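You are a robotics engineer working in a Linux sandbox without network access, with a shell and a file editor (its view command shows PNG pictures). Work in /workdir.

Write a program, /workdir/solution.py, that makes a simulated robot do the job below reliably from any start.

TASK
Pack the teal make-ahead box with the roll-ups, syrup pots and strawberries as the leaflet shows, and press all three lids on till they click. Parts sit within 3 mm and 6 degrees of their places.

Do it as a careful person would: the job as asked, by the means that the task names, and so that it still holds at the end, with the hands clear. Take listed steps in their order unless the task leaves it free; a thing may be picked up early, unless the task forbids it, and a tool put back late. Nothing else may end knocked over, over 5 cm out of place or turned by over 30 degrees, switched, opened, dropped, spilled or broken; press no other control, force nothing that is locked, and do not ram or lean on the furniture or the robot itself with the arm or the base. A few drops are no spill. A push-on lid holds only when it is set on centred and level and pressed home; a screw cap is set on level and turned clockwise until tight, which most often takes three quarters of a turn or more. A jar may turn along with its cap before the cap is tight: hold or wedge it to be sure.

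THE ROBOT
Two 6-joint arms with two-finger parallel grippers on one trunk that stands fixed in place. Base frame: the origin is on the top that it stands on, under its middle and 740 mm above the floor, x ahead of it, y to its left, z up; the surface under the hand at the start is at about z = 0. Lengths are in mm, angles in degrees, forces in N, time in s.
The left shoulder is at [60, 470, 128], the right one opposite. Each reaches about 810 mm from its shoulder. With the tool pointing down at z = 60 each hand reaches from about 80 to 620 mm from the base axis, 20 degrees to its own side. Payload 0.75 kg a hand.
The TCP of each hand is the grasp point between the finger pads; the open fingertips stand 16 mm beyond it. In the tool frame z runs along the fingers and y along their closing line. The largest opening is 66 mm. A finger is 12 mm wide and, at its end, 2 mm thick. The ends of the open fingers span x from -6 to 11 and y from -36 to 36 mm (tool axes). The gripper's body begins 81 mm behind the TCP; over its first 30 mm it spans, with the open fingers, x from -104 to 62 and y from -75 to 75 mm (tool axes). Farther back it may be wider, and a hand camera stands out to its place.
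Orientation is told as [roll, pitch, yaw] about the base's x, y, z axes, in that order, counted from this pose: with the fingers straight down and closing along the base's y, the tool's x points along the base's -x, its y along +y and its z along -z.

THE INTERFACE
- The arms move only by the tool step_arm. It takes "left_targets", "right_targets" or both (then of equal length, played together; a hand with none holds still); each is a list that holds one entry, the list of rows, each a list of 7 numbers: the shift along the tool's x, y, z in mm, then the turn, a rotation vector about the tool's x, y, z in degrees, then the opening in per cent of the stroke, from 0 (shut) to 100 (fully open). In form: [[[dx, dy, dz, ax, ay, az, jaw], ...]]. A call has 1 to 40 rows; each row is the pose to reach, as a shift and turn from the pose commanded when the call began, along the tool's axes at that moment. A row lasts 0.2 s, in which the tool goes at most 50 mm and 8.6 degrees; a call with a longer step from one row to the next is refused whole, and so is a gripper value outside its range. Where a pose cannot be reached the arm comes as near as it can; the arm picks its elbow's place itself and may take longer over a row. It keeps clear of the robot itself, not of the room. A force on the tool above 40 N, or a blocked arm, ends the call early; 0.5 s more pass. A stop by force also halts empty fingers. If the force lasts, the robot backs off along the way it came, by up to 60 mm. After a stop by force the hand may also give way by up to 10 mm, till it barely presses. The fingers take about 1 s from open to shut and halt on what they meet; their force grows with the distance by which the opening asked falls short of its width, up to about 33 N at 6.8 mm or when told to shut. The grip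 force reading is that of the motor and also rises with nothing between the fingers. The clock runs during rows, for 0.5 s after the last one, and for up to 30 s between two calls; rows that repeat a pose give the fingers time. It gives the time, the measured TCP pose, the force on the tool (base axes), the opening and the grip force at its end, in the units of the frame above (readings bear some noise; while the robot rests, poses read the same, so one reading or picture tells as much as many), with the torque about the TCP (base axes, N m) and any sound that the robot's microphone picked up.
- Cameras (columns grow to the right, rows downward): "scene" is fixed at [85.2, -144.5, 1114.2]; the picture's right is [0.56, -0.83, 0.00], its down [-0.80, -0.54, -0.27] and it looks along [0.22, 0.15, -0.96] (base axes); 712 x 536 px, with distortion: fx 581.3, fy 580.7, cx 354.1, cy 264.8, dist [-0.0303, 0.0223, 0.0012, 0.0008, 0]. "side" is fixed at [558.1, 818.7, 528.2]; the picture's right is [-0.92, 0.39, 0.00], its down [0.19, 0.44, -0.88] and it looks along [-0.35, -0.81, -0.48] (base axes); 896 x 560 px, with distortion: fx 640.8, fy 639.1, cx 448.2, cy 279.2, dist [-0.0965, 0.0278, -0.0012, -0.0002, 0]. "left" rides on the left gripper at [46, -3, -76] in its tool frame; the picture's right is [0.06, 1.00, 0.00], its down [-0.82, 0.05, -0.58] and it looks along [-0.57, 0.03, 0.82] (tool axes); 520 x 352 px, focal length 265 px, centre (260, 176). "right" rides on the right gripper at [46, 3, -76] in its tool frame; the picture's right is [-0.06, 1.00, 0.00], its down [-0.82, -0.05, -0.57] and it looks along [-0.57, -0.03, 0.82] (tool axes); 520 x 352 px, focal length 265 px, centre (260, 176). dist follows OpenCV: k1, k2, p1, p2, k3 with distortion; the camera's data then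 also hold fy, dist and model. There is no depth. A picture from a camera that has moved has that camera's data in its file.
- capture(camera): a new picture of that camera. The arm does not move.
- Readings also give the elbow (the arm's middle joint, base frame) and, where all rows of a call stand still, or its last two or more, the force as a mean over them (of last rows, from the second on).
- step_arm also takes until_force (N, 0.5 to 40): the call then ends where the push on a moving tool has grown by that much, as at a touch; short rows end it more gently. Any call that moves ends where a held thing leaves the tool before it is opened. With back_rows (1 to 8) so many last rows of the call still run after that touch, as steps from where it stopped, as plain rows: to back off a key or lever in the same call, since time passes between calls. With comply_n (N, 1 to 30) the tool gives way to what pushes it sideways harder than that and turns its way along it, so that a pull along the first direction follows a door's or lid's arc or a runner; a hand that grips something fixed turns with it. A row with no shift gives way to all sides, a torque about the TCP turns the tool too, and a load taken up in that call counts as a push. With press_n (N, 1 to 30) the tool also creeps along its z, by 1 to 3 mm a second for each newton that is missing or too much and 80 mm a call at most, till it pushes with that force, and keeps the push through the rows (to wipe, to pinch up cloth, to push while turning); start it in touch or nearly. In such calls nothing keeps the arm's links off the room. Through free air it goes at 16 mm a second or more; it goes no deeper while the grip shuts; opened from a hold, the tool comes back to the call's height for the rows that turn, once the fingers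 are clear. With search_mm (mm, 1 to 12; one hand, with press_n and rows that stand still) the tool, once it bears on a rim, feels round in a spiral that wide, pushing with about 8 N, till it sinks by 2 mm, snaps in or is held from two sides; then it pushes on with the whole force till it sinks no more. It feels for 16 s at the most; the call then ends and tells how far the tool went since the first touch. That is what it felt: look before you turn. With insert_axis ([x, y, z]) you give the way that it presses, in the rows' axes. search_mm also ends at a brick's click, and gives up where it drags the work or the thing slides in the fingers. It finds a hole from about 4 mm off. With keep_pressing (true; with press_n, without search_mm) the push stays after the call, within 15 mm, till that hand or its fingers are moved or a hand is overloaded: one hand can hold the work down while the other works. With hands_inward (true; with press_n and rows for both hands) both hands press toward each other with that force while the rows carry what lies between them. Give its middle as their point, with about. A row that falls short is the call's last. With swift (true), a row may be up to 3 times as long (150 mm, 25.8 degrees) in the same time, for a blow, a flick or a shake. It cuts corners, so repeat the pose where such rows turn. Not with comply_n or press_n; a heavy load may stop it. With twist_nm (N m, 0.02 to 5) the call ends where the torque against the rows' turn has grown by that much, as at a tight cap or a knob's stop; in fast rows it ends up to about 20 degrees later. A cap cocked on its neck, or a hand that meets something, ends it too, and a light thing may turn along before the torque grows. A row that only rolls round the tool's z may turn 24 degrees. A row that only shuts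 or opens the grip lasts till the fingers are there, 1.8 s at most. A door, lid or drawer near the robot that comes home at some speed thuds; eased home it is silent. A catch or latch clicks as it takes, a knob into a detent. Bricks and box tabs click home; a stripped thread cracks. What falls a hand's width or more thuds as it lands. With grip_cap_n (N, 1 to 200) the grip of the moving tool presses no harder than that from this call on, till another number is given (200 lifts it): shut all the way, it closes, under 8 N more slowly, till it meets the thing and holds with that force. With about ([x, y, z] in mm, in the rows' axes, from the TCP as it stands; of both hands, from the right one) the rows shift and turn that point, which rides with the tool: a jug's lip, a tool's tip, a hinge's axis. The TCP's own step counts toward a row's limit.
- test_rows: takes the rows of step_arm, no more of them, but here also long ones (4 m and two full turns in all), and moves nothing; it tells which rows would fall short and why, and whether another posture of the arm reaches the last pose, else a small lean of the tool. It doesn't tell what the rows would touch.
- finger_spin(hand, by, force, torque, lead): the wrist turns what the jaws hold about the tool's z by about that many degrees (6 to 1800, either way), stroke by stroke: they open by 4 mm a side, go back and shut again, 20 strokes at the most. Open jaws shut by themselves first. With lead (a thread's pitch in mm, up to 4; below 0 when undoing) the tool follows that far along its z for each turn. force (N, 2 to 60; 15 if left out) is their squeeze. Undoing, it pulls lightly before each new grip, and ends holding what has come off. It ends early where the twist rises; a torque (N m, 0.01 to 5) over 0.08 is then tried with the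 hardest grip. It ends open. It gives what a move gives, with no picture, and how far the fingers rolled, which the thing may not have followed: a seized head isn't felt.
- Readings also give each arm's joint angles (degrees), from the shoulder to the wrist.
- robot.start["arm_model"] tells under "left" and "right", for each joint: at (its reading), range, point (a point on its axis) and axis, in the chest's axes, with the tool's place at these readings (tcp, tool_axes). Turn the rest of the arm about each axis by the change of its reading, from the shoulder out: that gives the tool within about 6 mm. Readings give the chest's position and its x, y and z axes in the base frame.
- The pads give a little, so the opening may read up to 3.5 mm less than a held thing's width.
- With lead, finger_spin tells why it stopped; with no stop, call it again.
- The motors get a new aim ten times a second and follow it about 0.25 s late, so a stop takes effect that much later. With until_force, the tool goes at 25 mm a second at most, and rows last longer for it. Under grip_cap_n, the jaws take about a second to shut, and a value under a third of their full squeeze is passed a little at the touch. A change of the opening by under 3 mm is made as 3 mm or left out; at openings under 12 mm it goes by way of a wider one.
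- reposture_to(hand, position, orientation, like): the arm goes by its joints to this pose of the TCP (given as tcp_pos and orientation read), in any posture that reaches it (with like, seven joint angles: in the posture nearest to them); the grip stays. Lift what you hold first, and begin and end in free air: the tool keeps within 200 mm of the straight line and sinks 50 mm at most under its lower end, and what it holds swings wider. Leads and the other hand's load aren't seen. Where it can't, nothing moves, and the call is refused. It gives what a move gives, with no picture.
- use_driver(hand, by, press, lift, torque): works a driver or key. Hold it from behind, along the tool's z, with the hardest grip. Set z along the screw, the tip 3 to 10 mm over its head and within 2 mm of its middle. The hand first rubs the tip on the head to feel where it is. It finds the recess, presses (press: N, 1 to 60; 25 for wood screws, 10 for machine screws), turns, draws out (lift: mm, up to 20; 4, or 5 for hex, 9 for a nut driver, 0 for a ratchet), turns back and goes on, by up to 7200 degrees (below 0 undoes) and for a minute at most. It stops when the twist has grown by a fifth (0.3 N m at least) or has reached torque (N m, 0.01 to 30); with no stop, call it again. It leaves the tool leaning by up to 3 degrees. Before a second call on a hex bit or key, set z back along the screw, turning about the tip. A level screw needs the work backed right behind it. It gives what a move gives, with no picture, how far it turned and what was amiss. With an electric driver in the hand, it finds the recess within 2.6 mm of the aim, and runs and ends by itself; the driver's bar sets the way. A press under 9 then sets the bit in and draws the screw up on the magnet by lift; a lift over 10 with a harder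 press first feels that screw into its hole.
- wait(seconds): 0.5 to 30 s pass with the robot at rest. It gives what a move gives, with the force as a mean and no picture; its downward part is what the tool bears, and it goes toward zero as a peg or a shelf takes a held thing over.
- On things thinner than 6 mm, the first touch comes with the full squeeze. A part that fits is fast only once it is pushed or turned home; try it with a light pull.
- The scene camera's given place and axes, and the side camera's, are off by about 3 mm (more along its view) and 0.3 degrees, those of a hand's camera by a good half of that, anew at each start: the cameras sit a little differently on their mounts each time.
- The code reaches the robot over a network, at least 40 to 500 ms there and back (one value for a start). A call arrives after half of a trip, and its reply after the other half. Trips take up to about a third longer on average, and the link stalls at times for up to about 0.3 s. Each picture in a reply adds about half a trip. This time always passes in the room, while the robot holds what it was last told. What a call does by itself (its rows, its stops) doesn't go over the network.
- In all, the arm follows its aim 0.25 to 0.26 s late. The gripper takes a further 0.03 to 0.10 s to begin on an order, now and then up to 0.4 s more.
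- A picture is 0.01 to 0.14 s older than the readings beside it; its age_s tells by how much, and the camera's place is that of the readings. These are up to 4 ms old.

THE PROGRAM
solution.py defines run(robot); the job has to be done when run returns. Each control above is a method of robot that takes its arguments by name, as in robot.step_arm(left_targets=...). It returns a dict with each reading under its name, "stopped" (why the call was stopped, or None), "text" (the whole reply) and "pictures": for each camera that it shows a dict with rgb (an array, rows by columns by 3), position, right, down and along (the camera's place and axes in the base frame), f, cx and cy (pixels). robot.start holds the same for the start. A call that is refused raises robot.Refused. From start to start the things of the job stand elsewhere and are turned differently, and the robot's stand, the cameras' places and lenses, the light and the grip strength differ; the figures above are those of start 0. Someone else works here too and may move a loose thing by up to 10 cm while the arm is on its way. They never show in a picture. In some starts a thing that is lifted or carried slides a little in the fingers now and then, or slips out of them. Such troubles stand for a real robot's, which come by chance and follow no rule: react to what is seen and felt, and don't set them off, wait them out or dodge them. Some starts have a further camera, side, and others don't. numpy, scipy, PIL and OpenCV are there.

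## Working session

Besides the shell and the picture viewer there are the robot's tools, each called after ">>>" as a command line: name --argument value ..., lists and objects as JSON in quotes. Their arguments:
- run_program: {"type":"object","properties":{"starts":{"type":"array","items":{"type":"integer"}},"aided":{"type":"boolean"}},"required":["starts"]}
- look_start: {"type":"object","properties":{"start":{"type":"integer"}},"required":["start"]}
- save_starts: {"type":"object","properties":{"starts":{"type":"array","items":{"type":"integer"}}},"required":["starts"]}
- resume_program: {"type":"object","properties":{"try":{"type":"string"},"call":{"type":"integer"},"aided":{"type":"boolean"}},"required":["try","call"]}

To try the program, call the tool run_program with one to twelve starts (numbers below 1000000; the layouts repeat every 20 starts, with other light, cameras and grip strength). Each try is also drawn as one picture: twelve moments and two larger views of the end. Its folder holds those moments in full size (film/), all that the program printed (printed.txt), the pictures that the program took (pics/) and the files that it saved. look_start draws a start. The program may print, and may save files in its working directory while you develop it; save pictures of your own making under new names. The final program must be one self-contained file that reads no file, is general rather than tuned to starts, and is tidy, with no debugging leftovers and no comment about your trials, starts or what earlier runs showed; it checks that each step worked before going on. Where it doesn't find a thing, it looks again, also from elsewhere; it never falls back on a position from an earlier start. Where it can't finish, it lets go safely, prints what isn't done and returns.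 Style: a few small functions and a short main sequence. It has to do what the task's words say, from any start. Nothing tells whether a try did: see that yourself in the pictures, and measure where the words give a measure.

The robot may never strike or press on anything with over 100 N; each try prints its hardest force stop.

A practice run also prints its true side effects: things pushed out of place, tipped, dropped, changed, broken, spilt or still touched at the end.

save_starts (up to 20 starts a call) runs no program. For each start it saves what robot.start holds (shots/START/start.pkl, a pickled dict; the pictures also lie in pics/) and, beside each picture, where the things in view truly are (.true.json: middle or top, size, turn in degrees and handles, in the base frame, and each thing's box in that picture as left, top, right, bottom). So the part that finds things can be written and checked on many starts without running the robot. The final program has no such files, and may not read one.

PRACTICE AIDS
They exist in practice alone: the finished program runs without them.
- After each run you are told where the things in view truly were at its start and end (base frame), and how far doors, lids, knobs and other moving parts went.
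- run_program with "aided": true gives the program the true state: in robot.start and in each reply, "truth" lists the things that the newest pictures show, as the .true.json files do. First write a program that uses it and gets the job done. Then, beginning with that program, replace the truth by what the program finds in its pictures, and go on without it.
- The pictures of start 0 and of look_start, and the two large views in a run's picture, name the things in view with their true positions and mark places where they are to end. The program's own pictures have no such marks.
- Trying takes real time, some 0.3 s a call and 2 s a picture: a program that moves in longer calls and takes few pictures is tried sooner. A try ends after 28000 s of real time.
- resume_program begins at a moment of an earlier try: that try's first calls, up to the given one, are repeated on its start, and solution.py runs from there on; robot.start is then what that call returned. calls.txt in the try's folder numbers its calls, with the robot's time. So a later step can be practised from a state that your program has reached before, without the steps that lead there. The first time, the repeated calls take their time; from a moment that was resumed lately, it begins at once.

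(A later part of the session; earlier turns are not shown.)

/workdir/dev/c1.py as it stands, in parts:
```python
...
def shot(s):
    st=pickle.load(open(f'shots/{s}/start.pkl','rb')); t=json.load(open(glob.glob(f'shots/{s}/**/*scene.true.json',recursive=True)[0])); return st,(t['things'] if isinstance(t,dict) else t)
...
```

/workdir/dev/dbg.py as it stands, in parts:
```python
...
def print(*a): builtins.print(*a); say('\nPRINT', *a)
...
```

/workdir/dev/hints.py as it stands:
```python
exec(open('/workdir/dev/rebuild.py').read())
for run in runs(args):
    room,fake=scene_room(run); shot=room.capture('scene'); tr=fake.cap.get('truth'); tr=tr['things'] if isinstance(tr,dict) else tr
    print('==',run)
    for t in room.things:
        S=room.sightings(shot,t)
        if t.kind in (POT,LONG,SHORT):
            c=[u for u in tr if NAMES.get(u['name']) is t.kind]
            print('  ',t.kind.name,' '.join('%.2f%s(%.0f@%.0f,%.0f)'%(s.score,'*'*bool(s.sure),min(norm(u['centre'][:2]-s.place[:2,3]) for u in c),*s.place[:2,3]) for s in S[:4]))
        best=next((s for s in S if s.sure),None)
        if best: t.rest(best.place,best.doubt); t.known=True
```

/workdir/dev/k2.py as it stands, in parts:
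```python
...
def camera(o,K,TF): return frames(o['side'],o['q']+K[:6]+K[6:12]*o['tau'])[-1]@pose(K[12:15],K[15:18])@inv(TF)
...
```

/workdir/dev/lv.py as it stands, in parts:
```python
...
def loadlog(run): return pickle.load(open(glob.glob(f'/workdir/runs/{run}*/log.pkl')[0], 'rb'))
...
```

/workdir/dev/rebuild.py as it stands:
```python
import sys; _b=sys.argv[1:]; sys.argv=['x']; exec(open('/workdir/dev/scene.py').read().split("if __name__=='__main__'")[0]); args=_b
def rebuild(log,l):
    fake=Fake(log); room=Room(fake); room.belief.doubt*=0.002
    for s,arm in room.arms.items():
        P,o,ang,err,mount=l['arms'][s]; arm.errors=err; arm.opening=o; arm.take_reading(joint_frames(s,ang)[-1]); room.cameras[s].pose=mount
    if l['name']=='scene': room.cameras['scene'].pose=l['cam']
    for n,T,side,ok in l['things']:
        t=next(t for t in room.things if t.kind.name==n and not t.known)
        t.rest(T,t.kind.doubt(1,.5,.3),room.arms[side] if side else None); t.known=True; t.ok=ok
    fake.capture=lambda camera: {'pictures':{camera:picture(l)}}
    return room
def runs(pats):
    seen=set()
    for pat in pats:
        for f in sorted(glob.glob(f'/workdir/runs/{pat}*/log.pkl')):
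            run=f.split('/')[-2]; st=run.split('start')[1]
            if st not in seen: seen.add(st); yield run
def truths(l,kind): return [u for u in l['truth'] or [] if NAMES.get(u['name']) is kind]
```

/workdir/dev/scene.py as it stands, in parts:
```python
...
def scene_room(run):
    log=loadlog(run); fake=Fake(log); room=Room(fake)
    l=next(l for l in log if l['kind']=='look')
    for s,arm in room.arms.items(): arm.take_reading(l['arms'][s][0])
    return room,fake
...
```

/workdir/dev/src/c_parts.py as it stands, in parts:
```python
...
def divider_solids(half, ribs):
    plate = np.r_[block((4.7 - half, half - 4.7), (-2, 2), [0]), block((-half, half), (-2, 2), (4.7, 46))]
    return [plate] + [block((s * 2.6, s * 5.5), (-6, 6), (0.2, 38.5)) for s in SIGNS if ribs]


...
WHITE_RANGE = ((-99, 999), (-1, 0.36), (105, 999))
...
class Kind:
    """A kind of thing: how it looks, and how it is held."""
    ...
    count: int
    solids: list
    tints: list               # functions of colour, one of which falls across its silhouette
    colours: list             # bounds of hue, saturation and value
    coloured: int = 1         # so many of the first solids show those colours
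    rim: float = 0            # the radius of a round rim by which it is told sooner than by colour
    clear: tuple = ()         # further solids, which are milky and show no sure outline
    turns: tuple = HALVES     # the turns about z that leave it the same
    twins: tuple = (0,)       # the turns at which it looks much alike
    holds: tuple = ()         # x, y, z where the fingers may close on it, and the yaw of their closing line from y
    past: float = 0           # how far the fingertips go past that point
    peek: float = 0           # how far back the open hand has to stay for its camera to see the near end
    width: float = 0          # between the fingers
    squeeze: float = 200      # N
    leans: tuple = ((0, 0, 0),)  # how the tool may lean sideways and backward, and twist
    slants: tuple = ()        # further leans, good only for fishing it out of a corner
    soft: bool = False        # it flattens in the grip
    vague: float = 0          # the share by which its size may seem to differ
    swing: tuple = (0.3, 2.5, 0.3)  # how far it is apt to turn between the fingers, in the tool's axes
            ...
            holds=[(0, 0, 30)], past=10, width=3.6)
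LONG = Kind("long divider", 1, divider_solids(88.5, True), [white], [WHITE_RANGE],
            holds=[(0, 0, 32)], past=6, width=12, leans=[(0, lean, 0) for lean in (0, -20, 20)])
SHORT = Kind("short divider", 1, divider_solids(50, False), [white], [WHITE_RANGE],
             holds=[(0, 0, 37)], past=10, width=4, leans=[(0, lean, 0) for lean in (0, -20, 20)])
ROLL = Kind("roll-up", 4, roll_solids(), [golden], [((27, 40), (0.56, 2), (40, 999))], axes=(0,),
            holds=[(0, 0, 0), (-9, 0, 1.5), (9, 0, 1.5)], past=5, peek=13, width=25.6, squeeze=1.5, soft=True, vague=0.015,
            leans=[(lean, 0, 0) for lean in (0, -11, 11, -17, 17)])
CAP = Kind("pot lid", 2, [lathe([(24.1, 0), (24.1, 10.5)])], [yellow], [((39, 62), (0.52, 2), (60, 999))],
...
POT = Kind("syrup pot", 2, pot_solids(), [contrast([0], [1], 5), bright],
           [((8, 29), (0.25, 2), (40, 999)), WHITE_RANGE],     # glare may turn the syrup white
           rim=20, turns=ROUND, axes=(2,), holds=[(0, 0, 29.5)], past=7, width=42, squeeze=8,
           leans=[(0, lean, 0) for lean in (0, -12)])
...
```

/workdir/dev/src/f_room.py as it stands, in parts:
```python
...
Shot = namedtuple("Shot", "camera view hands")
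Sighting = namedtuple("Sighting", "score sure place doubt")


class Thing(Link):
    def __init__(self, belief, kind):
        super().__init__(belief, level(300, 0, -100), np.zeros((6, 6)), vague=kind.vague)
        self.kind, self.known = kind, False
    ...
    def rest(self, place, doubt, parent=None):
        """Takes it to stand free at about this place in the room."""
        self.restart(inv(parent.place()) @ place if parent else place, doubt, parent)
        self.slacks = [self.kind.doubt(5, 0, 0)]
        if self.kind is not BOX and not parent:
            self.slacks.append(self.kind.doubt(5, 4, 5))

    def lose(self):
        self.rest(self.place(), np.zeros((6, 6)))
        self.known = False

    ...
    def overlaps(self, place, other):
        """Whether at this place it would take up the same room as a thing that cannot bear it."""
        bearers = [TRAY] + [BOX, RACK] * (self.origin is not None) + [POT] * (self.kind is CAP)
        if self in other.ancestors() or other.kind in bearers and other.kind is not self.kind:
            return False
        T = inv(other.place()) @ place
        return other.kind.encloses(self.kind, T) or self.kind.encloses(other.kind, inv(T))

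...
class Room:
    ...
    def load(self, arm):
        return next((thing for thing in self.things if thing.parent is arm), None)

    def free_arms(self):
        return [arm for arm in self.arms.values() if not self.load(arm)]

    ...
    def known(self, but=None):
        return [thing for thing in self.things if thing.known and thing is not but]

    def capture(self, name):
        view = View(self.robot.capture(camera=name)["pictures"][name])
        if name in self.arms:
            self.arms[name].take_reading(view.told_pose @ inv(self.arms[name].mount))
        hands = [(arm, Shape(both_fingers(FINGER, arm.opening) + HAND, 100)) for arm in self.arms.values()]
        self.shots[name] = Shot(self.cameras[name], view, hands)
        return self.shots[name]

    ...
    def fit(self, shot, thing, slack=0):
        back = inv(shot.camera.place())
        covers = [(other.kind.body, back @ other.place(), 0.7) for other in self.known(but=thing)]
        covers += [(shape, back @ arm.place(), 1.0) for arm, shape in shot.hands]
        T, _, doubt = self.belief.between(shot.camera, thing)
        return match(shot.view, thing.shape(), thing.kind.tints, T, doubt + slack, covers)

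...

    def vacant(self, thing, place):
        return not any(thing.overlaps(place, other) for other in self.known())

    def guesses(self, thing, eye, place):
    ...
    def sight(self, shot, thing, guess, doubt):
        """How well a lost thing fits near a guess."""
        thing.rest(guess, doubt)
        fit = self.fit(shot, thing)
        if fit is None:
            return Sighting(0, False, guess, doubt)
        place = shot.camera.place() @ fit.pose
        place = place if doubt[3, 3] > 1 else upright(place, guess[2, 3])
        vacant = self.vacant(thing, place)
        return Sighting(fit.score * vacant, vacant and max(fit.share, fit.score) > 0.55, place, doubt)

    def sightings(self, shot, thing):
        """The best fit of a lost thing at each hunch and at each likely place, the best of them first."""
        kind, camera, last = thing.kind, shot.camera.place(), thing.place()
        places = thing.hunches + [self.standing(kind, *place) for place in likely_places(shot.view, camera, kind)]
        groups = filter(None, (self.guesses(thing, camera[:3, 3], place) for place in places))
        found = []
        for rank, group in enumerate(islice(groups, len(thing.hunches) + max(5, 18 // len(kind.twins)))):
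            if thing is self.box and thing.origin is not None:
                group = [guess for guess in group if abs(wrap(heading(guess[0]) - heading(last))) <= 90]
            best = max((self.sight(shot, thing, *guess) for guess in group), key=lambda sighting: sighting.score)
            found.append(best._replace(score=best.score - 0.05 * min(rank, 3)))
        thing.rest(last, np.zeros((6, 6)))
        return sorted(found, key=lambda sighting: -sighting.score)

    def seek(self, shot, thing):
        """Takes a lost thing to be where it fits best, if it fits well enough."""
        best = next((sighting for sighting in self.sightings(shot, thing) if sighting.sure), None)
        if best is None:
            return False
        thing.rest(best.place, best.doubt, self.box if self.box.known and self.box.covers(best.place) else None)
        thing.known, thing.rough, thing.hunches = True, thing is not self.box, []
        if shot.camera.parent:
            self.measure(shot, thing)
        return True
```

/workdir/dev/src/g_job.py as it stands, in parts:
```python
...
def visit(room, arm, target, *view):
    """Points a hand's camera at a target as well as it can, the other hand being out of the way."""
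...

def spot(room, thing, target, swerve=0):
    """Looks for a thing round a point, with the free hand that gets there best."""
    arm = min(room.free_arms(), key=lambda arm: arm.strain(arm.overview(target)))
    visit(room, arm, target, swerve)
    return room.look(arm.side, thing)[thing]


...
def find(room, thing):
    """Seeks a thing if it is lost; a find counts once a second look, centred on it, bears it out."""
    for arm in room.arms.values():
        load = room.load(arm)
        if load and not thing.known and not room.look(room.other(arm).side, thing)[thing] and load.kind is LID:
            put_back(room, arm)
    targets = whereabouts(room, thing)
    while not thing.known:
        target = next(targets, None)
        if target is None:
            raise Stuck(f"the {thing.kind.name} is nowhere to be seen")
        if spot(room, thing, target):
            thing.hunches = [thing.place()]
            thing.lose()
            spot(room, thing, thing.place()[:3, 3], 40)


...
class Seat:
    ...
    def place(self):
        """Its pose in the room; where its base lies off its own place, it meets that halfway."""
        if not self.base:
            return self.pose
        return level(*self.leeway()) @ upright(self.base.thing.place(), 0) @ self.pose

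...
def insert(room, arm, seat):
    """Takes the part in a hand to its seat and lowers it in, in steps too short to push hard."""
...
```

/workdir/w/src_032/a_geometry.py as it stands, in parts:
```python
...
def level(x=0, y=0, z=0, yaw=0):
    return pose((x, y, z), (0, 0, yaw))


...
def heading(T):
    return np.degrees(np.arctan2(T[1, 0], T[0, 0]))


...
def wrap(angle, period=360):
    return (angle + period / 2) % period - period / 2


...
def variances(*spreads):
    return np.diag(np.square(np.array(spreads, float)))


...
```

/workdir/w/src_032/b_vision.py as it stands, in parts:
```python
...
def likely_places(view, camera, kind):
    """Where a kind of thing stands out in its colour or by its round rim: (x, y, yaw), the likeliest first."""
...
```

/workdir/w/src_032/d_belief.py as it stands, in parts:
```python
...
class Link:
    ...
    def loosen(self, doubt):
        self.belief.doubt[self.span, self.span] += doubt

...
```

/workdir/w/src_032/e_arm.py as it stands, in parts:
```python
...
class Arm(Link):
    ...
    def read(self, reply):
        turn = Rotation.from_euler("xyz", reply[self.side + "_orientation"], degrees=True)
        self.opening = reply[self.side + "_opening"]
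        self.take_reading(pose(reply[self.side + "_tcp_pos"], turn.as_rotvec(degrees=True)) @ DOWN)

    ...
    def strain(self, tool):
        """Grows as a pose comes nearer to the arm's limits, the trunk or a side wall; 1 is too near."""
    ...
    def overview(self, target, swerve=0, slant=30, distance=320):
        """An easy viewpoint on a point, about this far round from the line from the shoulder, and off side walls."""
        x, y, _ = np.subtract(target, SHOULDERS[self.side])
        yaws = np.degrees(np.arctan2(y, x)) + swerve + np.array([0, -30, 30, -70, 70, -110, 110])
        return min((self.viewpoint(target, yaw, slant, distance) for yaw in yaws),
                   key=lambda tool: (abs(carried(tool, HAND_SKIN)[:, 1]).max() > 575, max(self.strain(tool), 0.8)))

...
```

View /workdir/w/s.png

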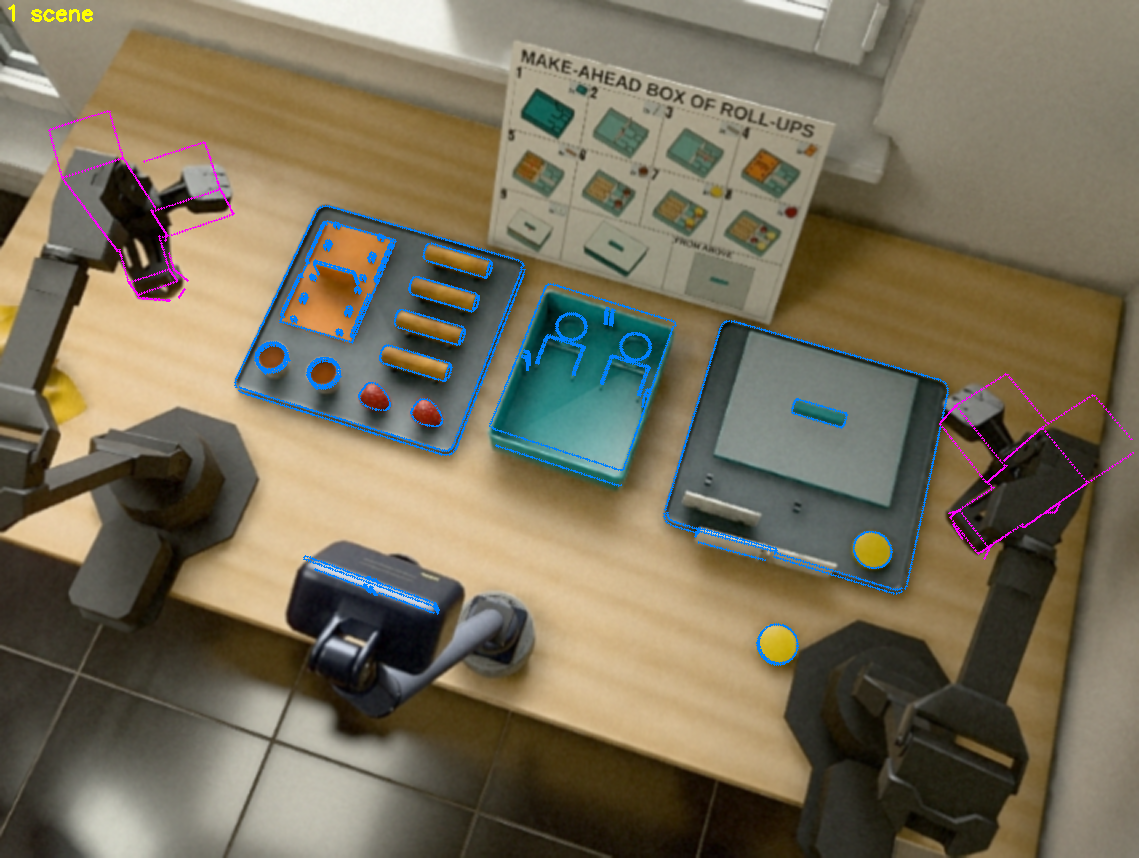

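```bash
cd /workdir && python3 dev/hints.py 043_start97; cat > dev/h2.py <<'E'
exec(open('/workdir/dev/rebuild.py').read())
room,fake=scene_room('043_start97'); shot=room.capture('scene'); tr=fake.cap.get('truth'); tr=tr['things'] if isinstance(tr,dict) else tr
print([ (u['name'],u['centre'],u['yaw']) for u in tr if 'divider' in u['name']])
for k in (LONG,SHORT): print(k.name, np.round(likely_places(shot.view,shot.camera.place(),k)[:12]).tolist())
E
python3 dev/h2.py; python3 - <<'E'
import json,glob
xs=[]
for f in sorted(glob.glob('/workdir/shots/*/pics/*scene*.true.json')+glob.glob('/workdir/shots/*/*scene*.true.json')):
    t=json.load(open(f)); t=t['things'] if isinstance(t,dict) else t
    m=min(t,key=lambda u:(u.get('centre') or u.get('middle') or [999])[0]); print(f.split('/')[3],m['name'],m.get('centre'),end='; ')
E
```

```text
== 043_start97
   long divider 0.71*(503@13,172) 0.62*(7@208,-287) 0.31(94@246,-209) 0.27(442@536,1)
   short divider 0.70*(43@207,-249) 0.68*(6@246,-219) 0.46*(105@209,-324) 0.45*(70@208,-285)
   syrup pot 0.72*(6@262,416) 0.72*(5@262,340) 0.15(35@227,325) 0.07(37@229,390)
   syrup pot 0.77*(5@262,340) 0.20(35@227,325) 0.12(37@229,390)
[('long divider', [205.0, -293.0, 23.0], 92.0), ('short divider', [243.0, -225.0, 27.0], -90.0)]
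long divider [[10.0, 172.0, 87.0], [210.0, -288.0, 94.0], [338.0, 100.0, 178.0], [402.0, -195.0, 0.0], [320.0, -335.0, 91.0], [320.0, -280.0, 91.0], [528.0, 110.0, 91.0], [402.0, -415.0, 0.0], [285.0, 345.0, 91.0], [528.0, 35.0, 87.0], [470.0, -202.0, 175.0], [528.0, 62.0, 91.0]]
short divider [[10.0, 180.0, 86.0], [208.0, -250.0, 92.0], [292.0, -78.0, 0.0], [315.0, 100.0, 0.0], [352.0, 100.0, 178.0], [365.0, -195.0, 0.0], [210.0, -322.0, 92.0], [210.0, -285.0, 92.0], [248.0, -220.0, 92.0], [320.0, -370.0, 92.0], [320.0, -242.0, 92.0], [365.0, -415.0, 0.0]]
0 syrup pot lid [132.0, -285.0, 5.0]; 1 long divider [130.0, -268.0, 23.0]; 10 syrup pot lid [68.0, -238.0, 5.0]; 11 syrup pot lid [59.0, -339.0, 5.0]; 12 syrup pot lid [135.0, -312.0, 5.0]; 13 syrup pot lid [99.0, -278.0, 5.0]; 14 syrup pot lid [74.0, -246.0, 5.0]; 15 syrup pot lid [132.0, -354.0, 5.0]; 16 syrup pot lid [75.0, -299.0, 5.0]; 17 syrup pot lid [100.0, -339.0, 5.0]; 18 long divider [162.0, -201.0, 23.0]; 19 syrup pot lid [94.0, -338.0, 5.0]; 2 syrup pot lid [104.0, -283.0, 5.0]; 3 syrup pot lid [139.0, -303.0, 5.0]; 4 syrup pot lid [109.0, -269.0, 5.0]; 5 syrup pot lid [112.0, -308.0, 5.0]; 6 long divider [112.0, -264.0, 23.0]; 7 syrup pot lid [113.0, -170.0, 5.0]; 8 syrup pot lid [54.0, -272.0, 5.0]; 9 syrup pot lid [140.0, -298.0, 5.0]; 
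```

```bash
cd /workdir && head -20 dev/lv.py | cut -c1-200; time python3 dev/recall.py build 043 039 037; time timeout 560 python3 dev/recall.py test "long divider" "short divider"
```

```text
"""lv.py RUN n,n,n cols scale [raw] [crop=x,y,w,h]  : overlays of logged looks (turned upright)"""
import sys, pickle, glob
import numpy as np, cv2
np.set_printoptions(precision=2, suppress=True, linewidth=220)
for f in sorted(glob.glob('/workdir/dev/src/*.py')): exec(compile(open(f).read(), f, 'exec'))
KIND = {k.name: k for k in list(globals().values()) if isinstance(k, Kind)}
def loadlog(run): return pickle.load(open(glob.glob(f'/workdir/runs/{run}*/log.pkl')[0], 'rb'))
def looks(run): return {l['n']: l for l in loadlog(run) if l['kind'] == 'look'}
def picture(l): return {**l['pic'], 'rgb': cv2.imdecode(l['png'], 1)[:, :, ::-1].copy()}
def tile(ims, cols, out='/workdir/w/s.png'):
    ims = list(ims); h = max(i.shape[0] for i in ims); w = max(i.shape[1] for i in ims)
    ims = [np.pad(i, ((0, h - i.shape[0]), (0, w - i.shape[1]), (0, 0))) for i in ims]
    while len(ims) % cols: ims.append(np.zeros_like(ims[0]))
    cv2.imwrite(out, np.vstack([np.hstack(ims[i:i + cols]) for i in range(0, len(ims), cols)]))
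def coversof(l):
    back = inv(l['cam']); c = [(KIND[n].shape, back @ T, .7) for n, T, *_ in l['things']]
    return c + [(Shape(both_fingers(FINGER, a[1]) + HAND, 3), back @ a[0], 1.) for a in l['arms'].values()]
def overlay(l, scale=1.5, raw=False, gamma=.8, crop=None):
    v = View(picture(l)); src = picture(l)['rgb'] if l['name'] != 'scene' else v.image
    im = cv2.resize((255 * np.clip(src / 255, 0, 1) ** gamma).astype(np.uint8)[:, :, ::-1], None, fx=scale, fy=scale, interpolation=cv2.INTER_CUBIC)
Counter({('box', False): 66, ('roll-up', False): 66, ('strawberry', False): 66, ('syrup pot', False): 66, ('pot lid', False): 65, ('short divider', False): 65, ('box lid', False): 64, ('long divider', False): 50, ('rack', False): 36})
long divider {'WRONG': 6, 'ok': 38, 'missed': 5}
short divider {'ok': 61, 'WRONG': 2}
(12, '043_start100', 29, 'long divider', 'WRONG', [290.0, -230.0, 4.0], [283.0, -260.0, 27.0])
(146, '043_start96', 27, 'short divider', 'WRONG', [292.0, 266.0, 4.0], [243.0, -125.0, 27.0])
(159, '043_start97', 61, 'long divider', 'missed', '', [205.0, -293.0, 23.0])
(255, '039_start87', 14, 'long divider', 'WRONG', [281.0, -133.0, 4.0], [283.0, -160.0, 27.0])
(256, '039_start87', 11, 'long divider', 'missed', '', [283.0, -160.0, 27.0])
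(306, '039_start90', 11, 'long divider', 'missed', '', [283.0, -210.0, 27.0])
(339, '039_start92', 11, 'long divider', 'WRONG', [224.0, -386.0, 4.0], [283.0, -260.0, 27.0])
(421, '037_start73', 25, 'long divider', 'missed', '', [283.0, -260.0, 27.0])
(422, '037_start73', 12, 'long divider', 'WRONG', [208.0, -381.0, 0.0], [283.0, -260.0, 27.0])
(423, '037_start73', 12, 'short divider', 'WRONG', [354.0, -476.0, 4.0], [243.0, -225.0, 27.0])
(455, '037_start77', 25, 'long divider', 'WRONG', [207.0, -265.0, 0.0], [205.0, -293.0, 23.0])
(471, '037_start78', 26, 'long divider', 'WRONG', [170.0, -178.0, -0.0], [162.0, -201.0, 23.0])
(538, '037_start82', 13, 'long divider', 'missed', '', [283.0, -160.0, 27.0])
141.85298228263855
real	0m13.018s
user	0m9.510s
sys	0m2.537s

real	2m23.641s
user	2m57.977s
sys	0m1.904s
```

```bash
cd /workdir && cat dev/case.py | cut -c1-250; python3 dev/case.py 12,146,255,256,306,339,421,422,423,455,471,538
```

```text
exec(open('/workdir/dev/rebuild.py').read())
cases=pickle.load(open('/workdir/w/recall.pkl','rb')); ims=[]
for i in map(int,args):
    run,small,l,name,u=cases[i]; kind=KIND[name]; room=rebuild(small,l)
    t=min([t for t in room.things if t.kind is kind and t.known],key=lambda t:norm(t.place()[:2,3]-u['centre'][:2])); was=t.place()
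    t.lose(); shot=room.capture(l['name']); print(i,run,name,'was',was[:3,3].round(),round(heading(was)))
    for s in room.sightings(shot,t)[:3]: print('   %.2f'%s.score,s.sure,s.place[:3,3].round(),round(heading(s.place)))
    print('   places',np.round(likely_places(shot.view,shot.camera.place(),kind)[:3]).tolist())
    room.seek(shot,t); l=dict(l); l['things']=[(x.kind.name,x.place(),None,True if x is t else None) for x in room.known()]; ims.append(overlay(l,1.2))
tile(ims,3)Traceback (most recent call last):
  File "/workdir/dev/case.py", line 3, in <module>
    for i in map(int,args):
             ~~~^^^^^^^^^^
ValueError: invalid literal for int() with base 10: '12,146,255,256,306,339,421,422,423,455,471,538'
```

```bash
cd /workdir && python3 dev/case.py 12 146 255 256 306 339 421 422 423 455 471 538
```

```text
12 043_start100 long divider was [ 290. -251.    4.] 90
   0.62 True [ 290. -230.    4.] 90
   0.19 False [435.  57.   0.] 2
   0.00 False [428. -98.   0.] 62
   places [[428.0, -98.0, 62.0], [398.0, -152.0, 62.0], [290.0, -235.0, 91.0]]
146 043_start96 short divider was [ 240. -127.    4.] 90
   0.46 False [ 239. -111.    4.] 91
   0.40 True [292. 263.   4.] 92
   0.20 False [277. 368.   4.] 90
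   places [[238.0, -105.0, 92.0], [100.0, 618.0, 103.0], [282.0, -122.0, 92.0]]
255 039_start87 long divider was [ 280. -163.    4.] 90
   0.45 True [ 281. -134.    4.] 90
   0.37 True [356. -90.   4.] -1
   0.29 False [288. -89.   4.] -1
   places [[385.0, -205.0, 3.0], [268.0, 310.0, 68.0], [240.0, -115.0, 91.0]]
256 039_start87 long divider was [ 281. -163.    4.] 90
   0.50 False [ 282. -151.    4.] 90
   0.23 False [ 240. -116.    4.] 91
   0.19 False [227. 320.   4.] 90
   places [[282.0, -148.0, 91.0], [148.0, 165.0, 104.0], [142.0, 185.0, 104.0]]
306 039_start90 long divider was [ 278. -209.    4.] 90
   0.38 False [ 277. -290.    4.] 89
   0.27 False [ 596. -201.    0.] 16
   0.26 False [ 352. -409.    4.] 0
   places [[312.0, -245.0, 91.0], [235.0, -212.0, 87.0], [312.0, -292.0, 91.0]]
339 039_start92 long divider was [ 282. -262.    4.] 90
   0.49 False [ 282. -245.    4.] 90
   0.47 True [ 224. -387.    4.] 90
   0.27 False [ 305. -348.    4.] 90
   places [[282.0, -245.0, 91.0], [365.0, -275.0, 74.0], [375.0, -240.0, 74.0]]
421 037_start73 long divider was [ 280. -264.    4.] 90
   0.51 False [ 280. -249.    4.] 90
   0.44 True [ 223. -374.    4.] 92
   0.24 False [373.  43.   0.] 0
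   places [[280.0, -250.0, 91.0], [432.0, -100.0, 62.0], [485.0, -10.0, 62.0]]
422 037_start73 long divider was [ 280. -263.    4.] 89
   0.49 True [ 208. -382.    0.] 90
   0.42 True [ 280. -248.    4.] 89
   0.21 False [387. -19.   0.] 74
   places [[390.0, -20.0, 74.0], [122.0, 422.0, 94.0], [125.0, 398.0, 94.0]]
423 037_start73 short divider was [ 241. -228.    4.] 90
   0.69 True [ 355. -476.    4.] 0
   0.69 True [ 241. -228.    4.] 90
   0.60 True [ 208. -356.    0.] 90
   places [[240.0, -228.0, 86.0], [390.0, -20.0, 74.0], [385.0, -38.0, 74.0]]
455 037_start77 long divider was [ 208. -291.    0.] 92
   0.76 True [ 207. -267.    0.] 92
   0.16 False [  28. -126.    0.] 178
   0.03 False [ 180. -174.    0.] 171
   places [[205.0, -270.0, 94.0], [108.0, -180.0, 113.0], [245.0, -222.0, 91.0]]
471 037_start78 long divider was [ 160. -200.    0.] 66
   0.72 True [ 169. -179.    0.] 66
   0.47 True [ 274. -303.    4.] 90
   0.37 True [ 289. -105.    4.] 0
   places [[420.0, -170.0, 19.0], [385.0, -182.0, 16.0], [302.0, -158.0, 36.0]]
538 037_start82 long divider was [ 290. -163.    4.] 89
   0.12 False [461. 157.   0.] 90
   0.10 False [ 310. -148.    4.] 90
   0.09 False [461.  96.   0.] 89
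   places [[375.0, -212.0, 0.0], [310.0, -148.0, 91.0], [298.0, -212.0, 178.0]]
```

View /workdir/w/s.png

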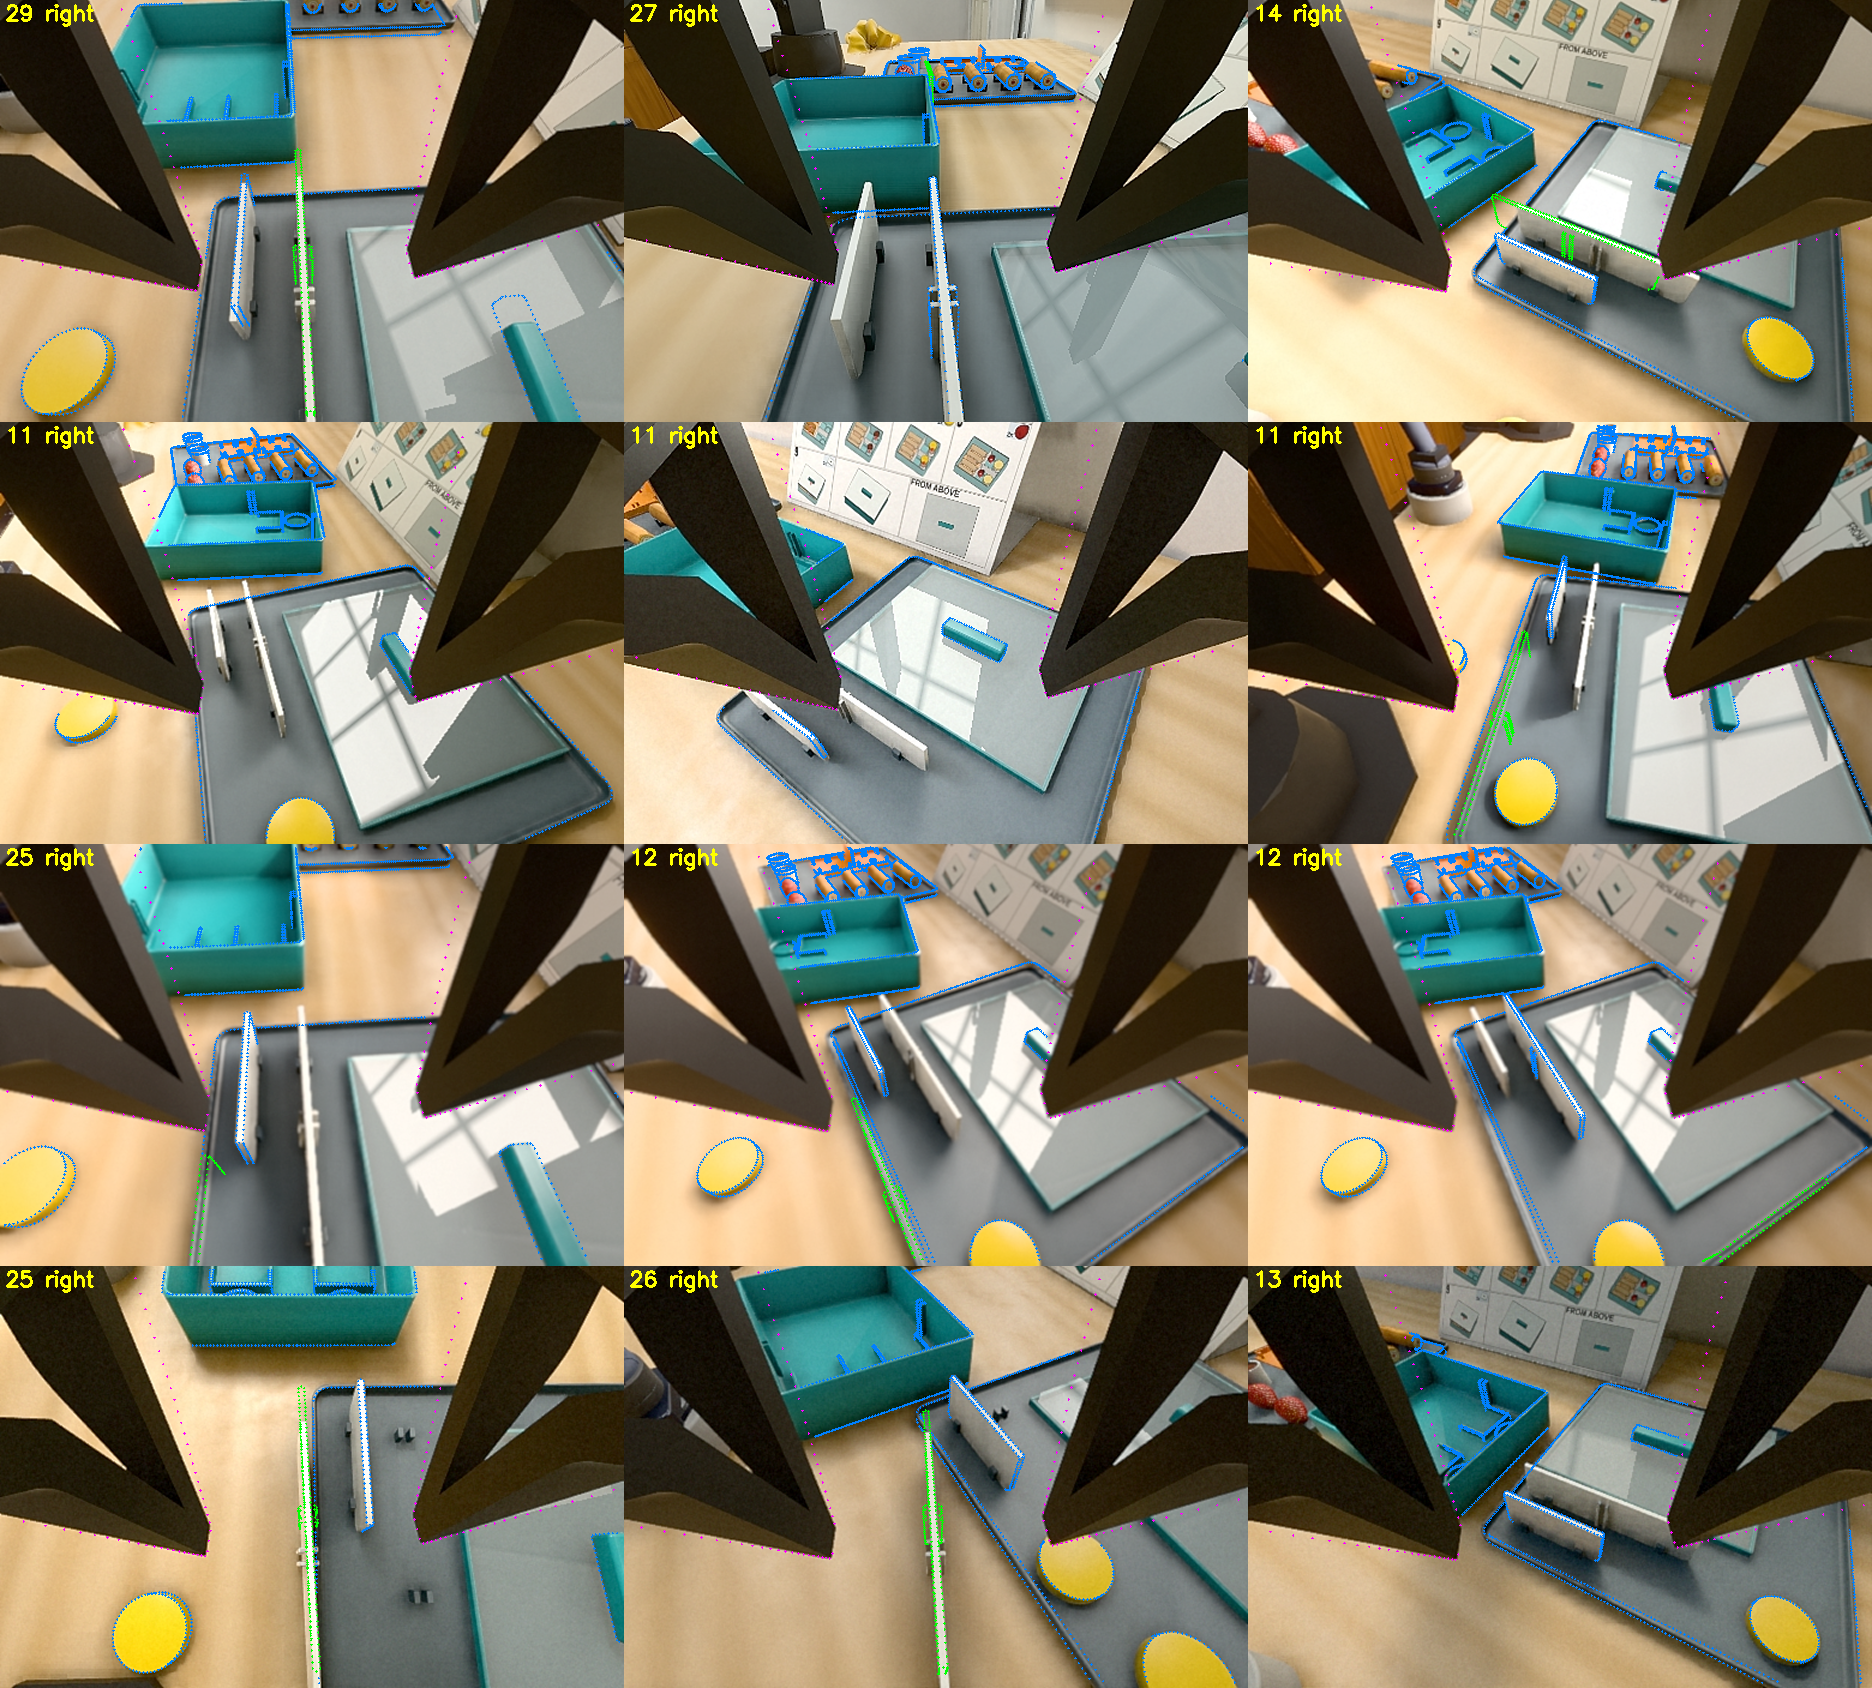

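```bash
cd /workdir && cp -r dev/src dev/src_043 && python3 - <<'E'
import sys; sys.path.insert(0,'/workdir/dev'); from ed import *
sub('c','''    twins: tuple = (0,)       # the turns at which it looks much alike
''','''    twins: tuple = (0,)       # the turns at which it looks much alike
    slides: tuple = ()        # the shifts along its length at which it looks much alike
''')
sub('c','''LONG = Kind("long divider", 1, divider_solids(88.5, True), [white], [WHITE_RANGE],''','''LONG = Kind("long divider", 1, divider_solids(88.5, True), [white], [WHITE_RANGE], slides=(-40, -26, -13, 13, 26, 40),''')
sub('c','''SHORT = Kind("short divider", 1, divider_solids(50, False), [white], [WHITE_RANGE],''','''SHORT = Kind("short divider", 1, divider_solids(50, False), [white], [WHITE_RANGE], slides=(-26, -13, 13, 26),''')
sub('c','''            holds=[(0, 0, 0), (-9, 0, 1.5), (9, 0, 1.5)], past=5, peek=13, width=25.6, squeeze=1.5, soft=True, vague=0.015,
            leans=[(lean, 0, 0) for lean in (0, -11, 11, -17, 17)])''','''            holds=[(0, 0, 0), (-9, 0, 1.5), (9, 0, 1.5)], past=5, peek=13, width=25.6, squeeze=1.5, soft=True,
            vague=0.015, leans=[(lean, 0, 0) for lean in (0, -11, 11, -17, 17)])''')
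sub('f','''    def vacant(self, thing, place):
        return not any(thing.overlaps(place, other) for other in self.known())
''','''    def rivals(self, thing, place):
        return [other for other in self.known() if thing.overlaps(place, other)]

    def vacant(self, thing, place, score=1):
        """Whether a thing may be here; what was taken for the short divider may prove a part of the long one."""
        return all(thing.kind is LONG and other.kind is SHORT and other.origin is None and score > 0.62
                   for other in self.rivals(thing, place))
''')
sub('f','''        vacant = self.vacant(thing, place)
''','''        vacant = self.vacant(thing, place, fit.score)
''')
sub('f','''            best = max((self.sight(shot, thing, *guess) for guess in group), key=lambda sighting: sighting.score)
''','''            best = best_of(self.sight(shot, thing, *guess) for guess in group)
            slid = [best.place @ level(x) for x in kind.slides if best.score > 0.25]
            best = best_of([best, *(self.sight(shot, thing, place, best.doubt) for place in slid)])
''')
sub('f','''Sighting = namedtuple("Sighting", "score sure place doubt")
''','''Sighting = namedtuple("Sighting", "score sure place doubt")


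def best_of(sightings):
    return max(sightings, key=lambda sighting: sighting.score)
''')
sub('f','''        thing.rest(best.place, best.doubt, self.box if''','''        for other in self.rivals(thing, best.place):
            other.lose()
        thing.rest(best.place, best.doubt, self.box if''')
sub('g','''def spot(room, thing, target, swerve=0):
    """Looks for a thing round a point, with the free hand that gets there best."""
    arm = min(room.free_arms(), key=lambda arm: arm.strain(arm.overview(target)))
    visit(room, arm, target, swerve)
''','''def spot(room, thing, target, swerves=(0,)):
    """Looks for a thing round a point, with the free hand that gets there best and as much broadside on as it can."""
    arm = min(room.free_arms(), key=lambda arm: arm.strain(arm.overview(target)))
    slants = [abs(wrap(heading(arm.overview(target, swerve)) - heading(thing.place()), 180)) for swerve in swerves]
    visit(room, arm, target, swerves[np.argmax(slants)])
''')
sub('g','''spot(room, thing, thing.place()[:3, 3], 40)''','''spot(room, thing, thing.place()[:3, 3], (40, -40))''')
E
cat > dev/h3.py <<'E'
"""h3.py RUNS: dividers in the first scene picture, the rest known as logged"""
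exec(open('/workdir/dev/rebuild.py').read())
for run in runs(args):
    log=loadlog(run); l=next(l for l in log if l['kind']=='look'); room=rebuild(log,l)
    room.cameras['scene'].loosen(variances(0,0,10,0,0,0)); shot=room.capture('scene'); out=run
    D=[t for t in room.things if t.kind in (LONG,SHORT,POT)]
    for t in D: t.lose()
    for t in D[:2]:
        S=room.sightings(shot,t); c=truths(l,t.kind)
        if not c: continue
        d=lambda s: norm(c[0]['centre'][:2]-s.place[:2,3])
        best=next((s for s in S if s.sure),None); good=[s.score for s in S if d(s)<14]; bad=[s.score for s in S if d(s)>50]
        out+=' | %s true %.2f false %.2f %s'%(t.kind.name[:5],max(good,default=0),max(bad,default=0),'MISSING' if not best else 'WRONG %s'%best.place[:2,3].round() if d(best)>14 else '')
        if best: t.rest(best.place,best.doubt); t.known=True
    print(out,flush=True)
E
(timeout 570 python3 dev/recall.py test "long divider" "short divider" > w/rec.txt 2>&1 &) ; timeout 560 python3 dev/h3.py 043 039 037; cat w/rec.txt
```

```text
043_start100 | long  true 0.79 false 0.35  | short true 0.83 false 0.31 
043_start101 | long  true 0.76 false 0.30  | short true 0.74 false 0.37 
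043_start102 | long  true 0.83 false 0.49  | short true 0.95 false 0.46 
043_start103 | long  true 0.88 false 0.36  | short true 0.91 false 0.69 
043_start104 | long  true 0.89 false 0.54  | short true 0.98 false 0.52 
043_start105 | long  true 0.91 false 0.36  | short true 0.95 false 0.35 
043_start85 | long  true 0.90 false 0.32  | short true 0.89 false 0.31 
043_start95 | long  true 0.88 false 0.42  | short true 0.96 false 0.46 
043_start96 | long  true 0.78 false 0.35  | short true 0.90 false 0.45 
043_start97 | long  true 0.62 false 0.71 WRONG [ 13. 172.] | short true 0.68 false 0.48 WRONG [ 207. -249.]
043_start98 | long  true 0.89 false 0.37  | short true 0.97 false 0.46 
043_start99 | long  true 0.89 false 0.46  | short true 0.99 false 0.28 
039_start83 | long  true 0.89 false 0.47  | short true 0.98 false 0.29 
039_start84 | long  true 0.89 false 0.49  | short true 0.97 false 0.28 
039_start86 | long  true 0.70 false 0.30  | short true 0.84 false 0.37 
039_start87 | long  true 0.72 false 0.48  | short true 0.75 false 0.77 WRONG [ 45. 642.]
039_start88 | long  true 0.94 false 0.25  | short true 0.95 false 0.32 
039_start89 | long  true 0.86 false 0.31  | short true 0.87 false 0.36 
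039_start90 | long  true 0.88 false 0.47  | short true 0.99 false 0.28 
039_start91 | long  true 0.81 false 0.54  | short true 0.81 false 0.64 
039_start92 | long  true 0.78 false 0.35  | short true 0.78 false 0.26 
039_start93 | long  true 0.85 false 0.38  | short true 0.90 false 0.35 
039_start94 | long  true 0.89 false 0.25  | short true 0.99 false 0.33 
037_start60 | long  true 0.91 false 0.36  | short true 0.93 false 0.27 
037_start72 | long  true 0.89 false 0.27  | short true 0.97 false 0.29 
037_start73 | long  true 0.82 false 0.39  | short true 0.95 false 0.39 
037_start74 | long  true 0.85 false 0.24  | short true 0.94 false 0.38 
037_start77 | long  true 0.61 false 0.36  | short true 0.90 false 0.58 
037_start78 | long  true 0.84 false 0.36  | short true 0.82 false 0.29 
037_start79 | long  true 0.65 false 0.21  | short true 0.81 false 0.28 
037_start80 | long  true 0.85 false 0.32  | short true 0.90 false 0.47 
037_start81 | long  true 0.80 false 0.46  | short true 0.93 false 0.52 
037_start82 | long  true 0.91 false 0.26  | short true 0.92 false 0.26 
```

```bash
cd /workdir && sleep 120; cat w/rec.txt; pgrep -f recall.py
```

```text
long divider {'ok': 45, 'missed': 2, 'WRONG': 2}
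short divider {'ok': 61, 'WRONG': 2}
(159, '043_start97', 61, 'long divider', 'missed', '', [205.0, -293.0, 23.0])
(306, '039_start90', 11, 'long divider', 'WRONG', [343.0, -414.0, 4.0], [283.0, -210.0, 27.0])
(422, '037_start73', 12, 'long divider', 'WRONG', [208.0, -423.0, 0.0], [283.0, -260.0, 27.0])
(423, '037_start73', 12, 'short divider', 'WRONG', [342.0, -475.0, 4.0], [243.0, -225.0, 27.0])
(424, '037_start73', 49, 'short divider', 'WRONG', [288.0, -195.0, 4.0], [243.0, -225.0, 27.0])
(538, '037_start82', 13, 'long divider', 'missed', '', [283.0, -160.0, 27.0])
369.69047927856445
```

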